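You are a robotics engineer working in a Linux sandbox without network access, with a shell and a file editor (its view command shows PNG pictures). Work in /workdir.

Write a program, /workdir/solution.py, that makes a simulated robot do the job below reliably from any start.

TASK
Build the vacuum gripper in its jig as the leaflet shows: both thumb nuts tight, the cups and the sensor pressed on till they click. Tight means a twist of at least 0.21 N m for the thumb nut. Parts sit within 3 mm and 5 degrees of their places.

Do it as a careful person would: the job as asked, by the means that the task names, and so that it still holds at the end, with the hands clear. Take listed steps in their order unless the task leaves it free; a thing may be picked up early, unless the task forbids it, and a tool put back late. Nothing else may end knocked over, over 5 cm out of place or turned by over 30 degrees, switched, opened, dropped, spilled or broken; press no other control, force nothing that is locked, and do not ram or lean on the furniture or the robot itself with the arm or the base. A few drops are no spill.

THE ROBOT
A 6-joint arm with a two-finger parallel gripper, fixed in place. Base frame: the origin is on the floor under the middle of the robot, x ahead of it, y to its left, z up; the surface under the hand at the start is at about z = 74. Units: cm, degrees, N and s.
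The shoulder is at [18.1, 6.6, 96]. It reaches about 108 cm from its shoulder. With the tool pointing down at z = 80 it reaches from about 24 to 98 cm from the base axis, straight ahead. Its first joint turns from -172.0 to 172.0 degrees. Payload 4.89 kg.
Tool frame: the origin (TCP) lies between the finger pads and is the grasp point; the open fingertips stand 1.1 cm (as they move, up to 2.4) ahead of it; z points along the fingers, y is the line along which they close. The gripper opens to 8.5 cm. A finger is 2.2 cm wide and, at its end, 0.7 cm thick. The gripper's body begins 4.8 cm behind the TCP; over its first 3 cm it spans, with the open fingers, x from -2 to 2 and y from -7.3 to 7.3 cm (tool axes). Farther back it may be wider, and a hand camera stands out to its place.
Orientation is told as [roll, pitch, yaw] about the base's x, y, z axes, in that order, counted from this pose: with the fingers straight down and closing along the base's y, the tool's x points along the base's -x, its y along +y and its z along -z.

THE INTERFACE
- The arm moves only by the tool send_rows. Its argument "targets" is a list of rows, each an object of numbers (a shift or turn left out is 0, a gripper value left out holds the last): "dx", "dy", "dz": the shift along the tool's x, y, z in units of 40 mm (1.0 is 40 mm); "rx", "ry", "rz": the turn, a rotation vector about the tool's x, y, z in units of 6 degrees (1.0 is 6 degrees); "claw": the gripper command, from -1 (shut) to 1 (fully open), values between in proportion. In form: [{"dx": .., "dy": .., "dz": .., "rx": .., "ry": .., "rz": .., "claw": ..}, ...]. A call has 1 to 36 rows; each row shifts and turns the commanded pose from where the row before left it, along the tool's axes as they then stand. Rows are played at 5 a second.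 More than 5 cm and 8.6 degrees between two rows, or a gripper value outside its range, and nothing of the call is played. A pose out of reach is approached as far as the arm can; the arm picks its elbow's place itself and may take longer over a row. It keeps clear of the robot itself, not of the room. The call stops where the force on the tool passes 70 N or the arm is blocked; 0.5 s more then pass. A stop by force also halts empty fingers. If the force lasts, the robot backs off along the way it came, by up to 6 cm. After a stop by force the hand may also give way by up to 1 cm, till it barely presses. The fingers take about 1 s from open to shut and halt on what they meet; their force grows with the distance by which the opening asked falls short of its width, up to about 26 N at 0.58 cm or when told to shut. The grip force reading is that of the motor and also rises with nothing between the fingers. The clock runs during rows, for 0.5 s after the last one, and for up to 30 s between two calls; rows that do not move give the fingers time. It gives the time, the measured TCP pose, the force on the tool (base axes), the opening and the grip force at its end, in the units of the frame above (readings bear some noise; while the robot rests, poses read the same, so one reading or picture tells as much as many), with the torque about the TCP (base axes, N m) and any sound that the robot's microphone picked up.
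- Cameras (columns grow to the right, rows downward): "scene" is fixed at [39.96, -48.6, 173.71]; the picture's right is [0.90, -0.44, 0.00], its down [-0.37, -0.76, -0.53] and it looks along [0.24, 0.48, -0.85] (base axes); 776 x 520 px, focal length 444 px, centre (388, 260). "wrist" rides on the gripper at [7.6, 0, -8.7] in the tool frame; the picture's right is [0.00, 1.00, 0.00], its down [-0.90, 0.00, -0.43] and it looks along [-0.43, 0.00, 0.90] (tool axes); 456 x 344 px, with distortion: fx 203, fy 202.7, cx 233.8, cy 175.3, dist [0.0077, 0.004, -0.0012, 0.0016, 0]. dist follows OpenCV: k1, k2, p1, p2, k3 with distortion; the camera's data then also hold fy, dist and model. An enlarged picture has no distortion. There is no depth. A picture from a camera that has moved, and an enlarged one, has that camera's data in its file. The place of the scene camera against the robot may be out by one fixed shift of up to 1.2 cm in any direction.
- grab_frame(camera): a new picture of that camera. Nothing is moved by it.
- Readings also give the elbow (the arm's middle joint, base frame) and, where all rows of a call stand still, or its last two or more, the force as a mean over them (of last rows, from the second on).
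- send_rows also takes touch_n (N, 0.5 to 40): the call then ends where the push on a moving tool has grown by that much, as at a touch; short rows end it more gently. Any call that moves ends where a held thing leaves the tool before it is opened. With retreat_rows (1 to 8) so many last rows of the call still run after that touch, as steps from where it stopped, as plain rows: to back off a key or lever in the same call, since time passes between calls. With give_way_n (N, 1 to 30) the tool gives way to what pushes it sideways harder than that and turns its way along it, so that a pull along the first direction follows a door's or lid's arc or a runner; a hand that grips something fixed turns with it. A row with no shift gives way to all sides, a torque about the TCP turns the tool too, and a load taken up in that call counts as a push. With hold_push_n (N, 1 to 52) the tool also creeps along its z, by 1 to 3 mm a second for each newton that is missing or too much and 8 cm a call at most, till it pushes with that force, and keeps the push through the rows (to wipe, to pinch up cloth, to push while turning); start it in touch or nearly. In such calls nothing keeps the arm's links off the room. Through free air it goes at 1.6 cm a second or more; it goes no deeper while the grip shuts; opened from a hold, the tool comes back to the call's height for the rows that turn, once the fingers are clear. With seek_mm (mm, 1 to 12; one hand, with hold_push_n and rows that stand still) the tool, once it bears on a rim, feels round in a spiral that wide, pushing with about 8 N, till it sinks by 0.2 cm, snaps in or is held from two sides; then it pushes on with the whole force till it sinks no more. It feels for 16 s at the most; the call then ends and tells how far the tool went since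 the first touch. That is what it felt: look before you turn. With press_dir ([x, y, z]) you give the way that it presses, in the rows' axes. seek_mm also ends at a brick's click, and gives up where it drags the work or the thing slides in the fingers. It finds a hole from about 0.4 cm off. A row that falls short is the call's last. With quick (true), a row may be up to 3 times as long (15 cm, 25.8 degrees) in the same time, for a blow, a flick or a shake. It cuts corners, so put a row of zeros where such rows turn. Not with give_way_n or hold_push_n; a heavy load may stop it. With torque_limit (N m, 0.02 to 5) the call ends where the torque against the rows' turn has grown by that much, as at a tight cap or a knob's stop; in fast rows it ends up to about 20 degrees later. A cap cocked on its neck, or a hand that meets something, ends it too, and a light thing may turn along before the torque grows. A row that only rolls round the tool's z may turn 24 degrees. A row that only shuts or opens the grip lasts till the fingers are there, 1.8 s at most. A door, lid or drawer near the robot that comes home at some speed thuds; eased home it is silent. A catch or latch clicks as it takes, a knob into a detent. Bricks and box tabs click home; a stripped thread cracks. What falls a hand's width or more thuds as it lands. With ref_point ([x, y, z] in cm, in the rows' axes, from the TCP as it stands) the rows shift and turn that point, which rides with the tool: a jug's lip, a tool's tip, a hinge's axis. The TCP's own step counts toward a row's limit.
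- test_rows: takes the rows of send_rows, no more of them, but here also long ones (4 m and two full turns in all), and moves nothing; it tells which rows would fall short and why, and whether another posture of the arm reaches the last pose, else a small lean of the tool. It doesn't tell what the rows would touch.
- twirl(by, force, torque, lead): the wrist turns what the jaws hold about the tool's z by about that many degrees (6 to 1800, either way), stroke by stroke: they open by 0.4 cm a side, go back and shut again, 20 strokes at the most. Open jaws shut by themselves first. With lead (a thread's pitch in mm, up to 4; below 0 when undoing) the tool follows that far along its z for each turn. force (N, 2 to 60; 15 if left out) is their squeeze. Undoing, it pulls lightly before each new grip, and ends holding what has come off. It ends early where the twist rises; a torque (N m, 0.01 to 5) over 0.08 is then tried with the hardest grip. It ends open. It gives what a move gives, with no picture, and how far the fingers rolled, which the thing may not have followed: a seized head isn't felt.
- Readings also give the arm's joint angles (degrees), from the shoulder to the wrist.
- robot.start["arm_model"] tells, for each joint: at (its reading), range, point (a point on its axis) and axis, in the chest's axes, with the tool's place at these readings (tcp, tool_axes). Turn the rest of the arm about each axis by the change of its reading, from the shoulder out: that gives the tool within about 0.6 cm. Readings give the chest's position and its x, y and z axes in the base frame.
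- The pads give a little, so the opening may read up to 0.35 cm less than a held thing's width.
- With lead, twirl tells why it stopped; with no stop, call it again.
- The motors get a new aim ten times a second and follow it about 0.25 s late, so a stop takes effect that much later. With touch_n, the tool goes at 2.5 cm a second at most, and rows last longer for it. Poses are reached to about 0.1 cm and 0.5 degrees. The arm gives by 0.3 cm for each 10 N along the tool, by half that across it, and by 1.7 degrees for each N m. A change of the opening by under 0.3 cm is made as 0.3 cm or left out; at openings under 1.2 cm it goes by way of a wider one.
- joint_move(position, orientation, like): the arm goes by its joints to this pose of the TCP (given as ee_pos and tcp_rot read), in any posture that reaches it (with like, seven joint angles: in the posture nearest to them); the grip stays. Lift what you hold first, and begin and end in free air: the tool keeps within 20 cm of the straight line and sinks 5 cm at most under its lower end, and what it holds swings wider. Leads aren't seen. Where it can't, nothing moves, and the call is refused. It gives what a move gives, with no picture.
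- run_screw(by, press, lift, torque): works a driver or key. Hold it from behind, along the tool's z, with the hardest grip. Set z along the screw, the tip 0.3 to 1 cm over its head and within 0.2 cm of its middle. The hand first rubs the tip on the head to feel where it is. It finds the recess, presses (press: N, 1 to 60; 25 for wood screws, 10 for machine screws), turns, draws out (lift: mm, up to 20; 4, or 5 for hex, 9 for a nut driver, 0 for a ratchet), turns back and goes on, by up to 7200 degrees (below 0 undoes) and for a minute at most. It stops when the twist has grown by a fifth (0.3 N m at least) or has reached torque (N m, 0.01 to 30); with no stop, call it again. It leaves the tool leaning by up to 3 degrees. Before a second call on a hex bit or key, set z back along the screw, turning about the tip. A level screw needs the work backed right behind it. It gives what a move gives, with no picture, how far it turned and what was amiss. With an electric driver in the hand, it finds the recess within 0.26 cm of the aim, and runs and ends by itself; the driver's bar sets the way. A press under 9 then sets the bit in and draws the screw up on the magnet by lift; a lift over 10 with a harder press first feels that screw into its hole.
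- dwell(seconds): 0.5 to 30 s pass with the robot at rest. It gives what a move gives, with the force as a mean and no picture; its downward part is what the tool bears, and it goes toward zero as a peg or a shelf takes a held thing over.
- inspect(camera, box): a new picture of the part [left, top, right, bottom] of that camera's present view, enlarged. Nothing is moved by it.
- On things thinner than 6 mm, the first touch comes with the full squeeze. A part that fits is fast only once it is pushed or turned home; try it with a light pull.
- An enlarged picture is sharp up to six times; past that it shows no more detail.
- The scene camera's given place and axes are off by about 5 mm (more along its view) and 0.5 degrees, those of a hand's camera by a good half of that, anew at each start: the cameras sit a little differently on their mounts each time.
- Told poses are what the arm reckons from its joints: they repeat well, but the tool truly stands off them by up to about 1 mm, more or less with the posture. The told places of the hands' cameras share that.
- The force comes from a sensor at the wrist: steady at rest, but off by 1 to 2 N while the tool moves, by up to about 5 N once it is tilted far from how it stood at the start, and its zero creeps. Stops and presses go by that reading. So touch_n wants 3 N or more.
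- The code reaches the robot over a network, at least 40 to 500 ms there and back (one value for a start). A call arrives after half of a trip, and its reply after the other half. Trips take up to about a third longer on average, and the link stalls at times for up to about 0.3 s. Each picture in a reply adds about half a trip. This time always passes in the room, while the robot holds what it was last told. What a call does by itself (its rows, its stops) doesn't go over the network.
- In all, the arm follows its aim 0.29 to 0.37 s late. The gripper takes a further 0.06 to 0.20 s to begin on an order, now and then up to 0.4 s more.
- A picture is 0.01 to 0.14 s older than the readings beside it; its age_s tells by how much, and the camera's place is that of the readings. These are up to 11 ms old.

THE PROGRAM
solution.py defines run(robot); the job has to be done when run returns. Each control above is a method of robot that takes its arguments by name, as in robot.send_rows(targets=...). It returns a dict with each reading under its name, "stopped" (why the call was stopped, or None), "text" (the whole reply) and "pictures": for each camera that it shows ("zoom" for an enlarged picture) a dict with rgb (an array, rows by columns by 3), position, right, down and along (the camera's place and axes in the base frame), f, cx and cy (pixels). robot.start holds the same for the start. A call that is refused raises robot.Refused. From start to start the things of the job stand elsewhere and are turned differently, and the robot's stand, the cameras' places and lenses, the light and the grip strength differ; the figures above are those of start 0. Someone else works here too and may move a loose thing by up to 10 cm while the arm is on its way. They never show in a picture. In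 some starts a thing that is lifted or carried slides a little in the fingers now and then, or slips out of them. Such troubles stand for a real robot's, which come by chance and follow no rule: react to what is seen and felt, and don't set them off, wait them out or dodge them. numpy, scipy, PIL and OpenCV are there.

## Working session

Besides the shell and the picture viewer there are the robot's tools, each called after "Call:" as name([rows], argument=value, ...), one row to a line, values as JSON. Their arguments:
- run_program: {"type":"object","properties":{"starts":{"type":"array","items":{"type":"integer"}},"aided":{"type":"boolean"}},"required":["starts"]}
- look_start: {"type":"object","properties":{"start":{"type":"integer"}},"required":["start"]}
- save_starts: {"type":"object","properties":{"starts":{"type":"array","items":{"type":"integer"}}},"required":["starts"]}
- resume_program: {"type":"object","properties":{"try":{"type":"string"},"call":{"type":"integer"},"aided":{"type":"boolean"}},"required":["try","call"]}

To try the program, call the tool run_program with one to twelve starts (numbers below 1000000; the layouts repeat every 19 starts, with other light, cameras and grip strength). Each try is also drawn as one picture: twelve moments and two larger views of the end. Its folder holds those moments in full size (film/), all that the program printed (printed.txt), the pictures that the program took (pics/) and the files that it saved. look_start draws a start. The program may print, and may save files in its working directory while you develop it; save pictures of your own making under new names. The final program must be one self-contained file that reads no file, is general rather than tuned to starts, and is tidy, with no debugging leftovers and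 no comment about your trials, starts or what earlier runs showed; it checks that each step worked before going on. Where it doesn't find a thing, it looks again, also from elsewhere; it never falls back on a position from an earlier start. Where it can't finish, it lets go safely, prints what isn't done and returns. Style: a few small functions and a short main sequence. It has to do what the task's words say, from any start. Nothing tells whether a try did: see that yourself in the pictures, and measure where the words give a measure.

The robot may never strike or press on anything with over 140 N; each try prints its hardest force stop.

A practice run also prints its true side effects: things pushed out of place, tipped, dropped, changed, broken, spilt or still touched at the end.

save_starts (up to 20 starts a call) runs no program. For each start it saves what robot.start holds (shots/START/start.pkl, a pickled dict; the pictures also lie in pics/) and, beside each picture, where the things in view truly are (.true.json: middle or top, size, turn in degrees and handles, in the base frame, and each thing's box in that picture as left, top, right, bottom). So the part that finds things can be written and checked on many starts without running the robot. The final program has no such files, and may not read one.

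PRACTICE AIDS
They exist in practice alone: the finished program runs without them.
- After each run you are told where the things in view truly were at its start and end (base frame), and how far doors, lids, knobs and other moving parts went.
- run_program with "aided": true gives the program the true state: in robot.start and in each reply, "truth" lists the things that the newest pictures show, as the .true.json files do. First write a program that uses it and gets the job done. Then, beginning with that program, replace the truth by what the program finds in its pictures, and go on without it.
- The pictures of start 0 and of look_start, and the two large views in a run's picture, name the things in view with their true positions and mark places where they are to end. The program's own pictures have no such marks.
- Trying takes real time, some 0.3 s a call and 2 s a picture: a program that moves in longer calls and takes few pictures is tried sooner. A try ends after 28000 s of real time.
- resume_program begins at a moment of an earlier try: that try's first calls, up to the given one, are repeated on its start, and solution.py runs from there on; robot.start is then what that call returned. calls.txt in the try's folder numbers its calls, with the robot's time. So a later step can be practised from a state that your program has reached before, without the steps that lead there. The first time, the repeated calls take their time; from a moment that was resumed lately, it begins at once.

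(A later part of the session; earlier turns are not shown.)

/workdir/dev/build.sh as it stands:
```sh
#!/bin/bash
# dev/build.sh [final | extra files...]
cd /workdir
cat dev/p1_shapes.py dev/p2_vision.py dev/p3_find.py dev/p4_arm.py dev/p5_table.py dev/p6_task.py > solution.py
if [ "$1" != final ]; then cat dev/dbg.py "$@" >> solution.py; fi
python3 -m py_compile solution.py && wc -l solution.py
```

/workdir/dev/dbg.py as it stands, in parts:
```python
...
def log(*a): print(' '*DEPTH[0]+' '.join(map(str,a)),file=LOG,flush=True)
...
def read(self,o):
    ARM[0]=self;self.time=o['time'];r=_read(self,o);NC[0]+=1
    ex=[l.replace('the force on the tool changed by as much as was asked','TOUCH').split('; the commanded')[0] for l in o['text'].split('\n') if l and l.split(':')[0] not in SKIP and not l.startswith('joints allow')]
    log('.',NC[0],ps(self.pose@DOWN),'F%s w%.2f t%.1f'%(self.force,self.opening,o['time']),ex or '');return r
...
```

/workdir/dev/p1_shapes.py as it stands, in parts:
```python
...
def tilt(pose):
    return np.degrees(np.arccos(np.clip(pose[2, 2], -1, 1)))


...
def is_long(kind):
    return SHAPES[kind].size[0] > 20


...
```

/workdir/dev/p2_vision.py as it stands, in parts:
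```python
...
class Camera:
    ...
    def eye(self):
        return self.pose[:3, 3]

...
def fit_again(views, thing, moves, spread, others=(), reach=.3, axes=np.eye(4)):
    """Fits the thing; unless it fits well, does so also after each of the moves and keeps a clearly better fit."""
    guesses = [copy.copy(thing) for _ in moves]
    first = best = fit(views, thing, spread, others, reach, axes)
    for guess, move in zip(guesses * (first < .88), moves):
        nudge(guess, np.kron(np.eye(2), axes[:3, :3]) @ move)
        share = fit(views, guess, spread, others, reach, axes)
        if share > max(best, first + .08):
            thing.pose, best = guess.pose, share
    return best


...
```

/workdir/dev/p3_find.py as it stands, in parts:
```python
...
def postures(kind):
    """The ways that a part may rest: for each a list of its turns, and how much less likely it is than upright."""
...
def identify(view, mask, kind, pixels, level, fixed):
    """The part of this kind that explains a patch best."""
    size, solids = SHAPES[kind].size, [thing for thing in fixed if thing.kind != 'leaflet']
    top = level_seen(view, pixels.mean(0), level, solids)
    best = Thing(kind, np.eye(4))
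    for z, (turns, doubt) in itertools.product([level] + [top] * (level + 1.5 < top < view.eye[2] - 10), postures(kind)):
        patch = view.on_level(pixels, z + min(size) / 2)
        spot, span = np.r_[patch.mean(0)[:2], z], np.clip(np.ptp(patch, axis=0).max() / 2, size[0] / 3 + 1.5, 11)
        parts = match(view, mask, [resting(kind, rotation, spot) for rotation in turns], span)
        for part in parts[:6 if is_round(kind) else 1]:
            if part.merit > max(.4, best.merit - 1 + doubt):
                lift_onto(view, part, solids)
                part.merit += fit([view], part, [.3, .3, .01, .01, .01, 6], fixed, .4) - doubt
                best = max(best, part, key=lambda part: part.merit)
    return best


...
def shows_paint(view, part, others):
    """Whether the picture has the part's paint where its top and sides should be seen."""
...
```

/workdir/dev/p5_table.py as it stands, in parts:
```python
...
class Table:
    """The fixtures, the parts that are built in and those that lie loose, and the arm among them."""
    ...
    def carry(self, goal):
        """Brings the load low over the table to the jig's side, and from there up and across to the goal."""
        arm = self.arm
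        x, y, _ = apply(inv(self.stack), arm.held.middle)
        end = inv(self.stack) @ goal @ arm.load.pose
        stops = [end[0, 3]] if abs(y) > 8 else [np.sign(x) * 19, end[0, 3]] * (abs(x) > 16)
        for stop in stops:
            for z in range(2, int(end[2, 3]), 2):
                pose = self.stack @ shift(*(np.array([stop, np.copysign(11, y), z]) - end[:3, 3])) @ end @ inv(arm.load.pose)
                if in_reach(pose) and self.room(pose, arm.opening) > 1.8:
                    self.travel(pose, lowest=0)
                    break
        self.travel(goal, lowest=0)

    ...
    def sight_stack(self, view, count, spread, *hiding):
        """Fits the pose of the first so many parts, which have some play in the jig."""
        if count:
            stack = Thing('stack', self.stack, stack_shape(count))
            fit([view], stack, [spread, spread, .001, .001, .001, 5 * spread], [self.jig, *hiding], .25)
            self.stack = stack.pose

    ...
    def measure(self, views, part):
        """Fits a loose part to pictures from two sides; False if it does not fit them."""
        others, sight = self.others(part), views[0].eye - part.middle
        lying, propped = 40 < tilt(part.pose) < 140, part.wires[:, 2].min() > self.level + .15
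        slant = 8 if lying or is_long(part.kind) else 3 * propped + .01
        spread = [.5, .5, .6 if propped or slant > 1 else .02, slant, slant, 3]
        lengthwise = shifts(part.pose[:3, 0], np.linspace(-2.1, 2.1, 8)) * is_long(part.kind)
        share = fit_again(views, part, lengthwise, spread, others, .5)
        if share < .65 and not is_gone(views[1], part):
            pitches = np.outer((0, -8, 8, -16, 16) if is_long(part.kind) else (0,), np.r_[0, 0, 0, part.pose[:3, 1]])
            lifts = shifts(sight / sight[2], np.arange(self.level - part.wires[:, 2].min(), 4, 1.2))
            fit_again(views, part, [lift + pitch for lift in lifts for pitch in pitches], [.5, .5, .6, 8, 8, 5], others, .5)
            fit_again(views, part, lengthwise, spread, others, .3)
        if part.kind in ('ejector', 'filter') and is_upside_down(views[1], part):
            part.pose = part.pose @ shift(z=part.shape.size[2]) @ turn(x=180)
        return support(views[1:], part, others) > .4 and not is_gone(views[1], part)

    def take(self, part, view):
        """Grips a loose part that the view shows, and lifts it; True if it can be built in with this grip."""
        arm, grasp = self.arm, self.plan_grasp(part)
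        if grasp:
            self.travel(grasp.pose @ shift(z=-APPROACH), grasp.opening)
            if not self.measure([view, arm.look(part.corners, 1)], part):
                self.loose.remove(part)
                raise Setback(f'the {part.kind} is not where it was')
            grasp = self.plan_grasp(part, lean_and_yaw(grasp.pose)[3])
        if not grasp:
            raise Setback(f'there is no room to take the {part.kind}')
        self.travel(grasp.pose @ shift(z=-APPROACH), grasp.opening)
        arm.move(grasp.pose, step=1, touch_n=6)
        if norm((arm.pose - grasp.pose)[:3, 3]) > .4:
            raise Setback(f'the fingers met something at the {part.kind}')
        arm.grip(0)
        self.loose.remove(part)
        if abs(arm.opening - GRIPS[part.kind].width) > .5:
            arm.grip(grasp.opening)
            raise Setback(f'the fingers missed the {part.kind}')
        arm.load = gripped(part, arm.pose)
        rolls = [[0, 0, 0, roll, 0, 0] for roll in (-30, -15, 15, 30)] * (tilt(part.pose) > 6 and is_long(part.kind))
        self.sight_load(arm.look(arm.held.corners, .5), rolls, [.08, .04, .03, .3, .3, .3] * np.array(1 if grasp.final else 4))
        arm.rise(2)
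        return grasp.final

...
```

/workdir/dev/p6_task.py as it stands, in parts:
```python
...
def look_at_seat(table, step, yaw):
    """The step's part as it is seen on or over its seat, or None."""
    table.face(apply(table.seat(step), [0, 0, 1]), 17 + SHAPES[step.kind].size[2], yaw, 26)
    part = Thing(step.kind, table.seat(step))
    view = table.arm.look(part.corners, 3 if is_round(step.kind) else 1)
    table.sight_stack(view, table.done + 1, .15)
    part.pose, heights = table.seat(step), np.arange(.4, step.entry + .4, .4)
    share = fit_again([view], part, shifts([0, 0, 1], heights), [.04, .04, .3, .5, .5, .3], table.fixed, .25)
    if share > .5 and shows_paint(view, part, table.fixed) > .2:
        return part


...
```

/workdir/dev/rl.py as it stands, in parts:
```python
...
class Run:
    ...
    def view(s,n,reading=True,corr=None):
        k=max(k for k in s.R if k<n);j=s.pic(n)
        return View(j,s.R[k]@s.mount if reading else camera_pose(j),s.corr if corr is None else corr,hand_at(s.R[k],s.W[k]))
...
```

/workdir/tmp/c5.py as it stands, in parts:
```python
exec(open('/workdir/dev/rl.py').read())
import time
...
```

```bash
cd /workdir && cat > dev/ed.py <<'EOF'
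def sub(f,a,b,n=1):
    f='/workdir/dev/'+{'1':'p1_shapes','2':'p2_vision','3':'p3_find','4':'p4_arm','5':'p5_table','6':'p6_task'}.get(str(f),str(f))+'.py'
    s=open(f).read();assert s.count(a)==1 or n==0 and a in s,(f,s.count(a),a);open(f,'w').write(s.replace(a,b))
EOF
python3 - <<'EOF'
exec(open('/workdir/dev/ed.py').read())
sub(3,"""    for z, (turns, doubt) in itertools.product([level] + [top] * (level + 1.5 < top < view.eye[2] - 10), postures(kind)):""",
"""    levels = (level, top) if level + 1.5 < top < view.eye[2] - 10 else (level,)
    for z, (turns, doubt) in itertools.product(levels, postures(kind)):""")
sub(2,"""    for guess, move in zip(guesses * (first < .88), moves):
""","""    for guess, move in zip(guesses if first < .88 else (), moves):
""")
sub(5,"""        stops = [end[0, 3]] if abs(y) > 8 else [np.sign(x) * 19, end[0, 3]] * (abs(x) > 16)
""","""        stops = [end[0, 3]] if abs(y) > 8 else [np.copysign(19, x), end[0, 3]] if abs(x) > 16 else []
""")
sub(5,"np.linspace(-2.1, 2.1, 8)) * is_long(part.kind)","np.linspace(-2.1, 2.1, 8)) if is_long(part.kind) else []")
sub(5,"for roll in (-30, -15, 15, 30)] * (tilt(part.pose) > 6 and is_long(part.kind))","for roll in (-30, -15, 15, 30) if tilt(part.pose) > 6 and is_long(part.kind)]")
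EOF
grep -n '\] \* [a-z(]' dev/p[1-6]*.py | cut -c1-170; dev/build.sh; python3 tmp/c5.py
```

```text
dev/p2_vision.py:62:        steps = points[:, None] + rays[:, None] * np.geomspace(.004, .75, 48)[:, None]
dev/p2_vision.py:85:        across = pixels[:, None] + normals[:, None] * steps[:, None]
dev/p2_vision.py:110:    slope = np.c_[normals, -(normals * q[:, :2]).sum(1) / q[:, 2]] * view.f / q[:, 2:]
dev/p3_find.py:72:        return [([np.eye(4)], 0), (lying, .1)] + [([turn(x=180)], .08)] * (kind in ('cup', 'nut', 'sensor'))
dev/p4_arm.py:114:            rows += [{}] * bool(rows) + [row(a, b) for a, b in zip(way, way[1:])]
dev/p5_table.py:29:            point = apply(part.pose, [along, 0, size[2] / 2]) + rotation[:3, 2] * (1.2 if slant < 140 else .5)
dev/p5_table.py:43:        side = load.pose[:3, 1] * np.sign(load.pose[1, 1])
dev/p5_table.py:257:        self.sight_load(arm.look(arm.held.corners, .5), rolls, [.08, .04, .03, .3, .3, .3] * np.array(1 if grasp.final else 4))
dev/p5_table.py:277:        over = [turn(*pose[:3, 1] * angle) for angle in (-90, 90)] if tilt(held.pose) > 140 else []
1405 solution.py
148 0.3s [('nut', '(75.89 26.64 75.39|-180.0 0.0 0.0)', 1.88)]
151 0.3s [('nut', '(59.79 26.09 75.34|0.0 90.0 179.2)', 1.73)]
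142 0.1s [('cup', '(76.75 -38.12 73.96|0.0 0.0 0.0)', np.float64(1.87))]
139 1.6s [('nut', '(71.74 -0.90 83.85|0.0 -0.0 -0.0)', np.float64(1.28))]
True (83.02 -18.48 74.98|-0.5 0.0 89.5) 0.9960238337516785 1.183537483215332
1 keep 72.00 1.97 89.5 0.6s share 0.96 dz -0.11 paint 1.00   | absent nut 0.42 dz 0.04 paint 0.00
1 nut 71.97 1.98 89.8 0.4s share 0.88 dz -0.04 paint 0.87   | absent nut 0.00 dz 0.00 paint 0.00
3 flan 72.10 -7.85 90.3 0.0s share 0.89 dz -0.03 paint 0.95   | absent gask 0.61 dz -0.18 paint 0.00
3 gask 71.99 -7.92 90.0 0.1s share 0.89 dz -0.05 paint 1.00   | absent mani 0.34 dz -0.09 paint 0.08
3 mani 72.05 -7.96 90.1 0.1s share 0.86 dz -0.07 paint 0.96   | absent ejec 0.25 dz -0.08 paint 0.00
3 ejec 72.04 -7.95 89.9 0.1s share 0.81 dz 0.12 paint 0.92   | absent filt 0.38 dz -0.09 paint 0.00
3 filt 72.04 -8.06 90.1 0.1s share 0.88 dz -0.01 paint 0.93   | absent ejec 0.40 dz -0.02 paint 0.00
3 ejec 72.10 -7.97 90.1 0.1s share 0.97 dz 0.23 paint 1.00   | absent beam 0.55 dz 3.38 paint 0.18
3 beam 72.04 -8.03 90.1 0.2s share 0.91 dz -0.01 paint 1.00   | absent stem 0.10 dz 0.00 paint 0.00
3 stem 72.06 -8.03 90.0 0.1s share 0.72 dz 0.02 paint 0.97   | absent stem 0.16 dz -0.00 paint 0.00
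3 stem 72.09 -7.98 89.7 0.2s share 0.76 dz -0.04 paint 0.98   | absent stem 0.00 dz 0.00 paint 0.00
3 stem 72.03 -8.03 90.0 0.1s share 0.78 dz -0.07 paint 0.98   | absent stem 0.19 dz -0.04 paint 0.00
3 stem 72.13 -7.97 90.4 0.1s share 0.78 dz 0.04 paint 0.97   | absent keep 0.33 dz 3.82 paint 0.00
3 keep 72.01 -8.01 89.9 0.7s share 0.95 dz -0.14 paint 1.00   | absent nut 0.39 dz 0.09 paint 0.00
3 nut 72.03 -7.89 89.9 0.4s share 0.92 dz -0.05 paint 0.87   | absent nut 0.00 dz 0.00 paint 0.00
3 nut 72.02 -7.94 90.4 0.6s share 0.92 dz -0.03 paint 0.87   | absent cup 0.00 dz 0.00 paint 0.00
3 cup 72.04 -7.98 90.6 0.4s share 0.79 dz 0.02 paint 1.00   | absent cup 0.32 dz 0.00 paint 0.00
3 cup 72.08 -7.96 90.5 0.6s share 0.77 dz -0.06 paint 1.00   | absent cup 0.00 dz 0.00 paint 0.00
3 cup 72.19 -7.98 90.6 0.3s share 0.74 dz 0.00 paint 1.00   | absent cup 0.19 dz -0.01 paint 0.00
3 cup 72.13 -8.03 90.4 0.3s share 0.80 dz 0.02 paint 1.00   | absent sens 0.00 dz 0.00 paint 0.00
3 sens 72.13 -7.99 90.1 0.9s share 0.93 dz 0.09 paint 0.69
10 flan 77.05 2.04 89.5 0.0s share 0.87 dz 0.03 paint 0.98   | absent gask 0.56 dz -0.12 paint 0.00
10 gask 77.06 2.04 89.4 0.1s share 0.87 dz 0.01 paint 1.00   | absent mani 0.35 dz -0.13 paint 0.00
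10 mani 76.99 1.86 89.4 0.1s share 0.94 dz -0.05 paint 0.95   | absent ejec 0.39 dz 0.41 paint 0.00
10 ejec 77.07 1.86 89.6 0.1s share 0.81 dz 0.10 paint 1.00   | absent filt 0.53 dz -0.10 paint 0.00
10 filt 77.17 1.92 89.7 0.1s share 0.79 dz 0.04 paint 0.91   | absent ejec 0.35 dz -0.00 paint 0.00
10 ejec 77.17 1.92 89.9 0.1s share 0.77 dz -0.07 paint 0.99   | absent beam 0.59 dz 3.47 paint 0.14
10 beam 77.00 1.87 89.5 0.2s share 0.92 dz 0.03 paint 0.99   | absent stem 0.62 dz 0.15 paint 0.00
10 stem 77.16 2.03 89.7 0.1s share 0.79 dz -0.08 paint 0.97   | absent stem 0.31 dz 0.82 paint 0.00
10 stem 77.03 1.87 89.5 0.1s share 0.74 dz 0.01 paint 0.91   | absent stem 0.00 dz 0.00 paint 0.00
10 stem 77.06 1.98 89.5 0.1s share 0.82 dz -0.03 paint 0.96   | absent stem 0.23 dz 0.01 paint 0.00
10 stem 77.03 1.99 89.2 0.1s share 0.86 dz 0.00 paint 0.93   | absent keep 0.31 dz -0.37 paint 0.00
10 keep 77.12 2.00 89.5 0.5s share 0.99 dz -0.13 paint 1.00   | absent nut 0.53 dz 0.64 paint 0.00
10 nut 76.96 1.88 89.9 0.4s share 0.95 dz -0.01 paint 0.87   | absent nut 0.00 dz 0.00 paint 0.00
10 nut 76.91 1.92 89.6 0.5s share 0.93 dz -0.02 paint 0.86   | absent cup 0.00 dz 0.00 paint 0.00
10 cup 76.92 2.05 89.5 0.3s share 0.17 dz -0.01 paint 0.93   | absent cup 0.29 dz -0.02 paint 0.00
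10 cup 77.10 2.05 90.0 0.6s share 0.82 dz 0.16 paint 1.00   | absent cup 0.00 dz 0.00 paint 0.00
10 cup 77.05 2.05 89.8 0.3s share 0.80 dz 0.02 paint 1.00   | absent cup 0.29 dz 0.50 paint 0.00
10 cup 77.05 2.03 89.9 0.2s share 0.80 dz 0.03 paint 0.99   | absent sens 0.00 dz 0.00 paint 0.00
10 sens 77.11 2.04 89.6 0.9s share 0.93 dz 0.12 paint 0.69
```

```bash
cd /workdir && python3 - <<'EOF'
exec(open('/workdir/dev/ed.py').read())
sub(5,"[self.jig, *hiding], .25)","[self.jig, *hiding], .15 + 1.6 * spread)")
sub(6,"if share > .5 and shows_paint(view, part, table.fixed) > .2:","if share > .4 and shows_paint(view, part, table.fixed) > .4:")
EOF
dev/build.sh
cat > dev/sum.sh <<'EOF'
#!/bin/bash
# dev/sum.sh 012 -> setbacks with context
for d in /workdir/runs/$1_*; do echo "== $(basename $d) $(grep -c 'since the first touch' $d/log.txt) seeks; $(grep '^> do' $d/log.txt | tail -1)"; grep -n -B${2:-1} -E '!!|< is_home False' $d/log.txt | cut -c1-${3:-170} | head -${4:-24}; done
EOF
chmod +x dev/sum.sh
```

```text
1405 solution.py
```

Call:
run_program(starts=[19,26,36,30])

```text
start 19: the program ran to its end; ended at 627 s after 348 calls; force stops 0; side effects: none; picture: runs/012_start19/film.png
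truly, at the start (base frame, cm): arm flange middle [83.0, 53.1, 78.5], turned -57.0 degrees; flat gasket middle [67.8, 38.2, 75.2], turned -91.0 degrees; vacuum manifold middle [50.3, 39.9, 75.3], turned 9.0 degrees; gripper beam middle [82.1, 23.9, 74.6], turned -76.0 degrees; keeper strip middle [86.1, -20.0, 75.0], turned -96.0 degrees; ejector cartridge middle [55.8, -23.6, 75.6], turned -86.0 degrees; filter cartridge middle [78.6, -30.4, 75.6], turned 50.0 degrees; ejector cartridge middle [71.3, -43.1, 75.6], turned -24.0 degrees; cup stem middle [58.5, -17.6, 76.2], turned 134.0 degrees; cup stem middle [49.9, -3.8, 76.2], turned 125.0 degrees; cup stem middle [58.9, -2.5, 76.2], turned 120.0 degrees; cup stem middle [64.5, -16.4, 76.2], turned 166.0 degrees; thumb nut middle [61.1, 29.5, 74.7], turned 34.0 degrees; thumb nut middle [94.8, 30.2, 74.7], turned -153.0 degrees; suction cup middle [57.4, 6.9, 75.2], turned -80.0 degrees; suction cup middle [54.6, -9.7, 75.2], turned 81.0 degrees
truly, at the end (base frame, cm): arm flange middle [72.0, 2.0, 79.5], turned -90.0 degrees; flat gasket middle [71.9, 2.0, 77.5], turned -90.0 degrees; vacuum manifold middle [71.9, 2.1, 79.0], turned 90.0 degrees; gripper beam middle [71.9, 2.0, 80.9], turned -90.0 degrees; keeper strip middle [49.1, 6.1, 75.4], turned 84.0 degrees; cup stem middle [71.8, -10.0, 82.8], turned -136.0 degrees; cup stem middle [71.9, -6.2, 82.8], turned -145.0 degrees; cup stem middle [72.0, 14.0, 82.8], turned -149.0 degrees; cup stem middle [72.0, 10.2, 82.8], turned 91.0 degrees; thumb nut middle [61.1, 29.5, 74.7], turned 34.0 degrees; thumb nut middle [94.8, 30.2, 74.7], turned -153.0 degrees; suction cup middle [57.4, 6.9, 75.2], turned -80.0 degrees; suction cup middle [54.6, -9.7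, 75.2], turned 81.0 degrees; suction cup middle [79.5, -44.0, 75.2], turned -162.0 degrees; suction cup middle [47.6, -38.1, 75.2], turned 103.0 degrees; part sensor middle [62.5, -35.3, 75.6], turned 108.0 degrees
Trying again: the keeper slipped.
Stopped: no keeper is to be found. Not built in: keeper, nut, nut, cup, cup, cup, cup, sensor

start 26: the program ran to its end; ended at 638 s after 398 calls; force stops 0; side effects: none; picture: runs/012_start26/film.png
truly, at the start (base frame, cm): arm flange middle [66.9, 18.9, 78.5], turned -102.0 degrees; flat gasket middle [68.0, 33.5, 75.2], turned -90.0 degrees; vacuum manifold middle [56.2, 6.1, 75.3], turned 168.0 degrees; gripper beam middle [88.1, 30.4, 74.6], turned 1.0 degrees; keeper strip middle [85.7, -25.2, 75.0], turned -94.0 degrees; ejector cartridge middle [69.7, -19.8, 74.8], turned 155.0 degrees; filter cartridge middle [64.9, -39.4, 75.6], turned 104.0 degrees; ejector cartridge middle [62.7, -31.6, 75.6], turned 85.0 degrees; cup stem middle [85.3, 11.3, 76.2], turned 40.0 degrees; cup stem middle [80.7, -11.8, 76.2], turned 0.0 degrees; cup stem middle [60.3, -4.2, 76.2], turned -14.0 degrees; cup stem middle [87.5, 5.4, 76.2], turned -136.0 degrees; thumb nut middle [85.0, 38.0, 74.7], turned -26.0 degrees; thumb nut middle [61.3, 40.9, 74.7], turned -136.0 degrees; suction cup middle [56.0, -17.9, 75.2], turned 168.0 degrees; suction cup middle [58.4, -8.0, 75.2], turned -180.0 degrees
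truly, at the end (base frame, cm): arm flange middle [72.0, -3.0, 79.5], turned -90.0 degrees; flat gasket middle [72.0, -2.9, 77.5], turned -90.0 degrees; vacuum manifold middle [72.1, -2.9, 79.0], turned 90.0 degrees; gripper beam middle [71.9, -2.9, 80.9], turned 90.0 degrees; keeper strip middle [49.0, -3.0, 75.4], turned -94.0 degrees; cup stem middle [72.0, 5.2, 82.8], turned 130.0 degrees; cup stem middle [72.0, 9.1, 82.8], turned 89.0 degrees; cup stem middle [71.9, -15.0, 82.8], turned 31.0 degrees; cup stem middle [71.9, -11.2, 82.8], turned -47.0 degrees; thumb nut middle [85.0, 38.0, 74.7], turned -26.0 degrees; thumb nut middle [61.3, 40.9, 74.7], turned -136.0 degrees; suction cup middle [56.0, -17.9, 75.2], turned 168.0 degrees; suction cup middle [58.4, -8.0, 75.2], turned -180.0 degrees; suction cup middle [56.2, -44.4, 75.2], turned 179.0 degrees; suction cup middle [49.8, -24.6, 75.2], turned 116.0 degrees; part sensor middle [45.9, -12.3, 75.6], turned -6.0 degrees
Trying again: the keeper slipped.
Stopped: no keeper is to be found. Not built in: keeper, nut, nut, cup, cup, cup, cup, sensor

start 36: the program ran to its end; ended at 1037 s after 507 calls; force stops 0; side effects: none; picture: runs/012_start36/film.png
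truly, at the start (base frame, cm): arm flange middle [53.8, 26.4, 78.5], turned -25.0 degrees; flat gasket middle [73.0, 43.5, 75.2], turned -90.0 degrees; vacuum manifold middle [76.6, 30.8, 75.3], turned -99.0 degrees; gripper beam middle [87.3, 33.5, 74.6], turned -86.0 degrees; keeper strip middle [88.2, -15.1, 75.3], turned -89.0 degrees; ejector cartridge middle [92.8, -14.2, 75.6], turned 84.0 degrees; filter cartridge middle [76.7, -39.6, 75.6], turned -158.0 degrees; ejector cartridge middle [83.5, -22.3, 75.6], turned -141.0 degrees; cup stem middle [54.9, -29.3, 76.2], turned 135.0 degrees; cup stem middle [68.7, -10.9, 76.2], turned -81.0 degrees; cup stem middle [64.8, 1.5, 76.2], turned -116.0 degrees; cup stem middle [64.5, -3.3, 76.2], turned -117.0 degrees; thumb nut middle [65.2, 11.5, 74.7], turned -50.0 degrees; thumb nut middle [102.0, 29.2, 74.7], turned -110.0 degrees; suction cup middle [52.8, -20.5, 75.2], turned 112.0 degrees; suction cup middle [69.2, 6.3, 75.2], turned -99.0 degrees
truly, at the end (base frame, cm): arm flange middle [77.0, 7.0, 79.5], turned -90.0 degrees; flat gasket middle [77.0, 6.9, 77.6], turned -89.0 degrees; vacuum manifold middle [77.0, 7.0, 79.0], turned -90.0 degrees; gripper beam middle [77.0, 7.0, 80.9], turned -90.0 degrees; keeper strip middle [77.0, 7.0, 81.8], turned -90.0 degrees; cup stem middle [77.0, 19.0, 82.8], turned -135.0 degrees; cup stem middle [77.1, -1.2, 82.8], turned -162.0 degrees; cup stem middle [77.1, 15.2, 82.8], turned -27.0 degrees; thumb nut middle [77.0, 3.6, 82.8], turned -19.0 degrees; thumb nut middle [77.0, 10.4, 82.8], turned -57.0 degrees; suction cup middle [77.1, -1.2, 85.4], turned -158.0 degrees; suction cup middle [77.1, -5.0, 85.4], turned -9.0 degrees; suction cup middle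 [77.0, 19.0, 85.4], turned 11.0 degrees; suction cup middle [77.1, 15.2, 85.4], turned -169.0 degrees; part sensor middle [77.0, 7.0, 83.2], turned -107.0 degrees; leaflet middle [105.6, -2.6, 87.3], turned -89.0 degrees
Trying again: the gasket slipped.
Trying again: the gasket slipped.
Trying again: the filter slipped.
Trying again: the cup has slid in the fingers.
Trying again: the cup has slid in the fingers.
The gripper is built.

start 30: the program ran to its end; ended at 675 s after 377 calls; force stops 0; side effects: none; picture: runs/012_start30/film.png
truly, at the start (base frame, cm): arm flange middle [77.4, 2.8, 78.5], turned -161.0 degrees; flat gasket middle [83.0, 43.5, 75.2], turned -90.0 degrees; vacuum manifold middle [72.1, 24.7, 75.3], turned -156.0 degrees; gripper beam middle [94.4, 34.2, 74.6], turned -70.0 degrees; keeper strip middle [98.0, -13.5, 75.3], turned -90.0 degrees; ejector cartridge middle [73.8, -26.9, 75.6], turned 121.0 degrees; filter cartridge middle [86.7, -33.2, 75.6], turned -50.0 degrees; ejector cartridge middle [65.2, -8.9, 75.6], turned 91.0 degrees; cup stem middle [72.5, -4.0, 76.2], turned 49.0 degrees; cup stem middle [62.0, -22.6, 76.2], turned -179.0 degrees; cup stem middle [88.2, -8.4, 76.2], turned -166.0 degrees; cup stem middle [71.0, -14.1, 76.2], turned 163.0 degrees; thumb nut middle [66.3, 4.3, 74.7], turned -82.0 degrees; thumb nut middle [70.3, 33.1, 74.7], turned 111.0 degrees; suction cup middle [59.1, -16.4, 75.2], turned 106.0 degrees; suction cup middle [63.7, 10.9, 75.2], turned -149.0 degrees
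truly, at the end (base frame, cm): arm flange middle [87.0, 7.0, 79.5], turned -90.0 degrees; flat gasket middle [87.0, 7.0, 77.5], turned -91.0 degrees; vacuum manifold middle [87.0, 7.0, 79.0], turned -91.0 degrees; gripper beam middle [87.0, 6.9, 80.9], turned -91.0 degrees; keeper strip middle [98.0, -13.5, 75.3], turned -90.0 degrees; ejector cartridge middle [87.1, 5.3, 79.8], turned -151.0 degrees; filter cartridge middle [87.1, 6.9, 79.8], turned 38.0 degrees; cup stem middle [74.1, -2.9, 74.7], turned 141.0 degrees; cup stem middle [86.8, -1.3, 82.8], turned -64.0 degrees; cup stem middle [88.2, -8.4, 76.2], turned -166.0 degrees; cup stem middle [86.6, -5.1, 82.8], turned -103.0 degrees; thumb nut middle [66.3, 4.3, 74.7], turned -82.0 degrees; thumb nut middle [70.3, 33.1, 74.7], turned 111.0 degrees; suction cup middle [59.1, -16.4, 75.2], turned 106.0 degrees; suction cup middle [63.7, 10.9, 75.2], turned -149.0 degrees; suction cup middle [78.6, -28.9, 75.2], turned 61.0 degrees
Trying again: the stem is not where it was.
Trying again: the stem slipped.
Trying again: the stem slipped.
Trying again: the stem is not where it was.
Trying again: the stem is not where it was.
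Trying again: the stem is not where it was.
Trying again: the stem is not where it was.
Trying again: the stem is not where it was.
Trying again: the stem is not where it was.
Trying again: the stem is not where it was.
Trying again: the stem is not where it was.
Stopped: the stem could not be built in. Not built in: stem, stem, keeper, nut, nut, cup, cup, cup, cup, sensor
```

```bash
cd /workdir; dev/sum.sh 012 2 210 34
```

```text
== 012_start19 1 seeks; > do  keeper@0 t461 r492
521-  . 276 (48.65 3.85 78.60|0.1 -0.3 -96.3) F[ 0.2 -0.1 -0.9] w2.64 t492.9 
522-  . 277 (48.76 3.63 76.51|0.2 0.3 -96.3) F[ 0.5  0.2 -0.6] w0.60 t495.8 ['stopped in row 8: TOUCH']
523: !! put_down Setback('the keeper slipped')
--
540-  fit look_at_seat keeper 0.61 d [-0.    0.    3.36] [0.3 0.  0. ] (71.87 2.01 84.80|0.0 -0.3 89.9) d095
541-  < shows_paint 0.00
542: < is_home False
--
608-  update d124 +  - 
609-  update d125 +  - 
610:!! do Defeat('no keeper is to be found')
== 012_start26 1 seeks; > do  keeper@0 t502 r571
591-  fit sight_load keeper 0.44 d [ 0.01 -0.02 -0.05] [29.7  0.5  0.4] (85.75 -25.09 74.73|-0.9 -2.8 87.9) d112
592-  . 327 (85.42 -29.52 78.77|-0.1 27.9 86.0) F[-0.4  0.6 -1.4] w0.61 t522.7 
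593: !! take Setback('the keeper slipped')
--
610-  fit look_at_seat keeper 0.65 d [ 0.01 -0.03  3.47] [-0.1  0.   0.1] (71.95 -2.93 84.95|0.0 0.1 89.5) d117
611-  < shows_paint 0.00
612: < is_home False
--
678-  update d146 +  - 
679-  update d147 +  - 
680:!! do Defeat('no keeper is to be found')
== 012_start30 4 seeks; > do  stem@8.2 t495 r589
418-  . 226 (88.24 -8.45 81.19|0.2 -0.2 -74.8) F[-0.2  0.2 -0.1] w2.35 t390.1 
419-  fit measure stem 0.78 d [0. 0. 0.] [0. 0. 0.] (88.26 -8.39 74.05|0.0 0.0 0.0) d077
420: !! take Setback('the stem is not where it was')
--
431-  fit sight_stack stack 0.55 d [-0.08  0.06  0.  ] [-0.  -0.   0.4] (87.12 6.93 74.08|-0.0 -0.0 87.7) d081
432-  fit look_at_seat stem 0.26 d [0.01 0.02 0.89] [ 0.1 -0.1  0. ] (86.80 -1.24 81.57|-0.0 -0.1 87.7) d082
433: < is_home False
--
453- > line_up  stem@-8.2 t420 r516
454-  . 245 (68.20 -13.01 84.01|0.3 0.3 38.6) F[0.2 0.6 0.1] w0.00 t422.5 ['stopped in row 8: the held thing left the tool']
455: !! line_up Setback('the stem slipped')
--
465-  fit sight_stack stack 0.63 d [ 0.06 -0.1   0.  ] [-0.  -0.  -0.2] (87.20 6.87 74.08|-0.0 -0.0 87.4) d089
466-  fit look_at_seat stem 0.19 d [-0.01  0.    0.01] [ 0.  0. -0.] (86.82 -1.32 80.69|0.0 -0.0 87.4) d090
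467: < is_home False
--
488-  . 262 (75.77 -0.80 79.96|-0.0 0.1 87.3) F[-0.4  0.3 -0.1] w1.20 t452.6 
489-  . 263 (76.27 -0.82 87.50|0.0 0.1 87.2) F[-0.2  0.7  0. ] w0.00 t454.3 ['stopped in row 5: the held thing left the tool']
490: !! line_up Setback('the stem slipped')
--
500-  fit sight_stack stack 0.60 d [-0.14  0.07  0.  ] [ 0.  -0.   0.3] (87.11 6.95 74.08|-0.0 -0.0 87.6) d097
501-  fit look_at_seat stem 0.24 d [-0.01 -0.    0.83] [ 0.  0. -0.] (86.75 -1.24 81.51|0.0 -0.0 87.6) d098
502: < is_home False
--
550-  . 291 (88.33 -8.40 81.23|-0.3 -0.1 -75.1) F[-0.2  0.7  0.5] w2.35 t503.5 
551-  fit measure stem 0.77 d [-0.  0.  0.] [ 0. -0.  0.] (88.27 -8.40 74.05|-0.0 -0.0 0.0) d107
552: !! take Setback('the stem is not where it was')
--
563-  fit sight_stack stack 0.61 d [-0.04  0.07  0.  ] [ 0.  -0.  -0.2] (86.89 6.97 74.08|-0.0 -0.0 87.7) d111
564-  fit look_at_seat stem 0.17 d [-0.    0.    0.04] [-0.  0.  0.] (87.22 15.17 80.72|0.0 0.0 87.7) d112
565: < is_home False
--
575-  . 303 (88.19 -8.46 81.12|-0.3 0.1 -75.0) F[ 0.4  0.6 -0.1] w2.44 t527.9 
576-  fit measure stem 0.71 d [ 0. -0.  0.] [ 0. -0. -0.] (88.26 -8.40 74.05|0.0 -0.0 0.0) d114
== 012_start36 0 seeks; > do  sensor@0 t1004 r1374
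108-  fit sight_stack stack 0.53 d [-0.02  0.    0.  ] [-0.  -0.   0.1] (77.00 7.15 74.07|-0.0 0.0 89.9) d019
109-  . 64 (77.02 7.14 86.17|-0.1 0.4 90.1) F[0.1 0.8 0.7] w2.04 t100.7 ['stopped in row 2: the held thing left the tool']
110: !! line_up Setback('the gasket slipped')
111- > recover  t101 r122
112-  . 65 (76.98 7.17 90.09|-0.1 0.4 90.2) F[-0.4  0.5  0.3] w0.00 t102.0 
113: !! recover Setback('the gasket slipped')
--
223- > line_up  filter@0 t180 r216
224-  . 122 (70.57 -23.61 84.47|-0.2 -0.1 51.7) F[-0.4  0.5  0.6] w0.00 t183.3 ['stopped in row 10: the held thing left the tool']
225: !! line_up Setback('the filter slipped')
--
236-  fit sight_stack stack 0.73 d [-0.02 -0.08  0.  ] [ 0. -0. -0.] (77.03 7.14 74.07|-0.0 0.0 89.8) d043
237-  fit look_at_seat filter 0.34 d [ 0.01 -0.   -0.03] [0. 0. 0.] (77.04 7.13 78.34|0.0 -0.0 89.8) d044
238: < is_home False
--
748-  . 394 (77.05 -1.05 90.36|0.1 -0.0 90.1) F[0.7 0.3 0.5] w2.35 t880.9 
749-  fit sight_load cup 0.15 d [ 0.   -0.    0.01] [-0. -0. -0.] (77.04 -1.05 87.04|0.1 -0.1 90.1) d131
750: !! line_up Setback('the cup has slid in the fingers')
--
824-  . 436 (77.06 15.29 90.25|0.0 0.1 90.1) F[-0.1  0.8  0.4] w2.44 t939.0 
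825-  fit sight_load cup 0.26 d [-0.01  0.01  0.48] [0. 0. 0.] (77.05 15.28 86.49|-0.0 0.0 90.1) d143
826: !! line_up Setback('the cup has slid in the fingers')
```

```bash
cd /workdir; ls dev runs; wc -l dev/p*.py
```

```text
dev:
build.sh
data.py
dbg.py
ed.py
geo.py
mont.py
old_p4.py
p1_shapes.py
p2_vision.py
p3_find.py
p4_arm.py
p5_table.py
p6_task.py
rl.py
sum.sh
t1.py
t2.py
x0.py

runs:
002_start0
003_start0
004_start1
005_start1
006_start10
007_start10
008_start1
009_start0
009_start11
009_start17
009_start7
010_start1
010_start10
010_start12
010_start13
010_start18
010_start2
010_start3
010_start4
010_start5
010_start6
010_start8
010_start9
011_start1
011_start10
011_start2
011_start3
012_start19
012_start26
012_start30
012_start36
  253 dev/p1_shapes.py
  182 dev/p2_vision.py
  194 dev/p3_find.py
  157 dev/p4_arm.py
  303 dev/p5_table.py
  238 dev/p6_task.py
 1327 total
```

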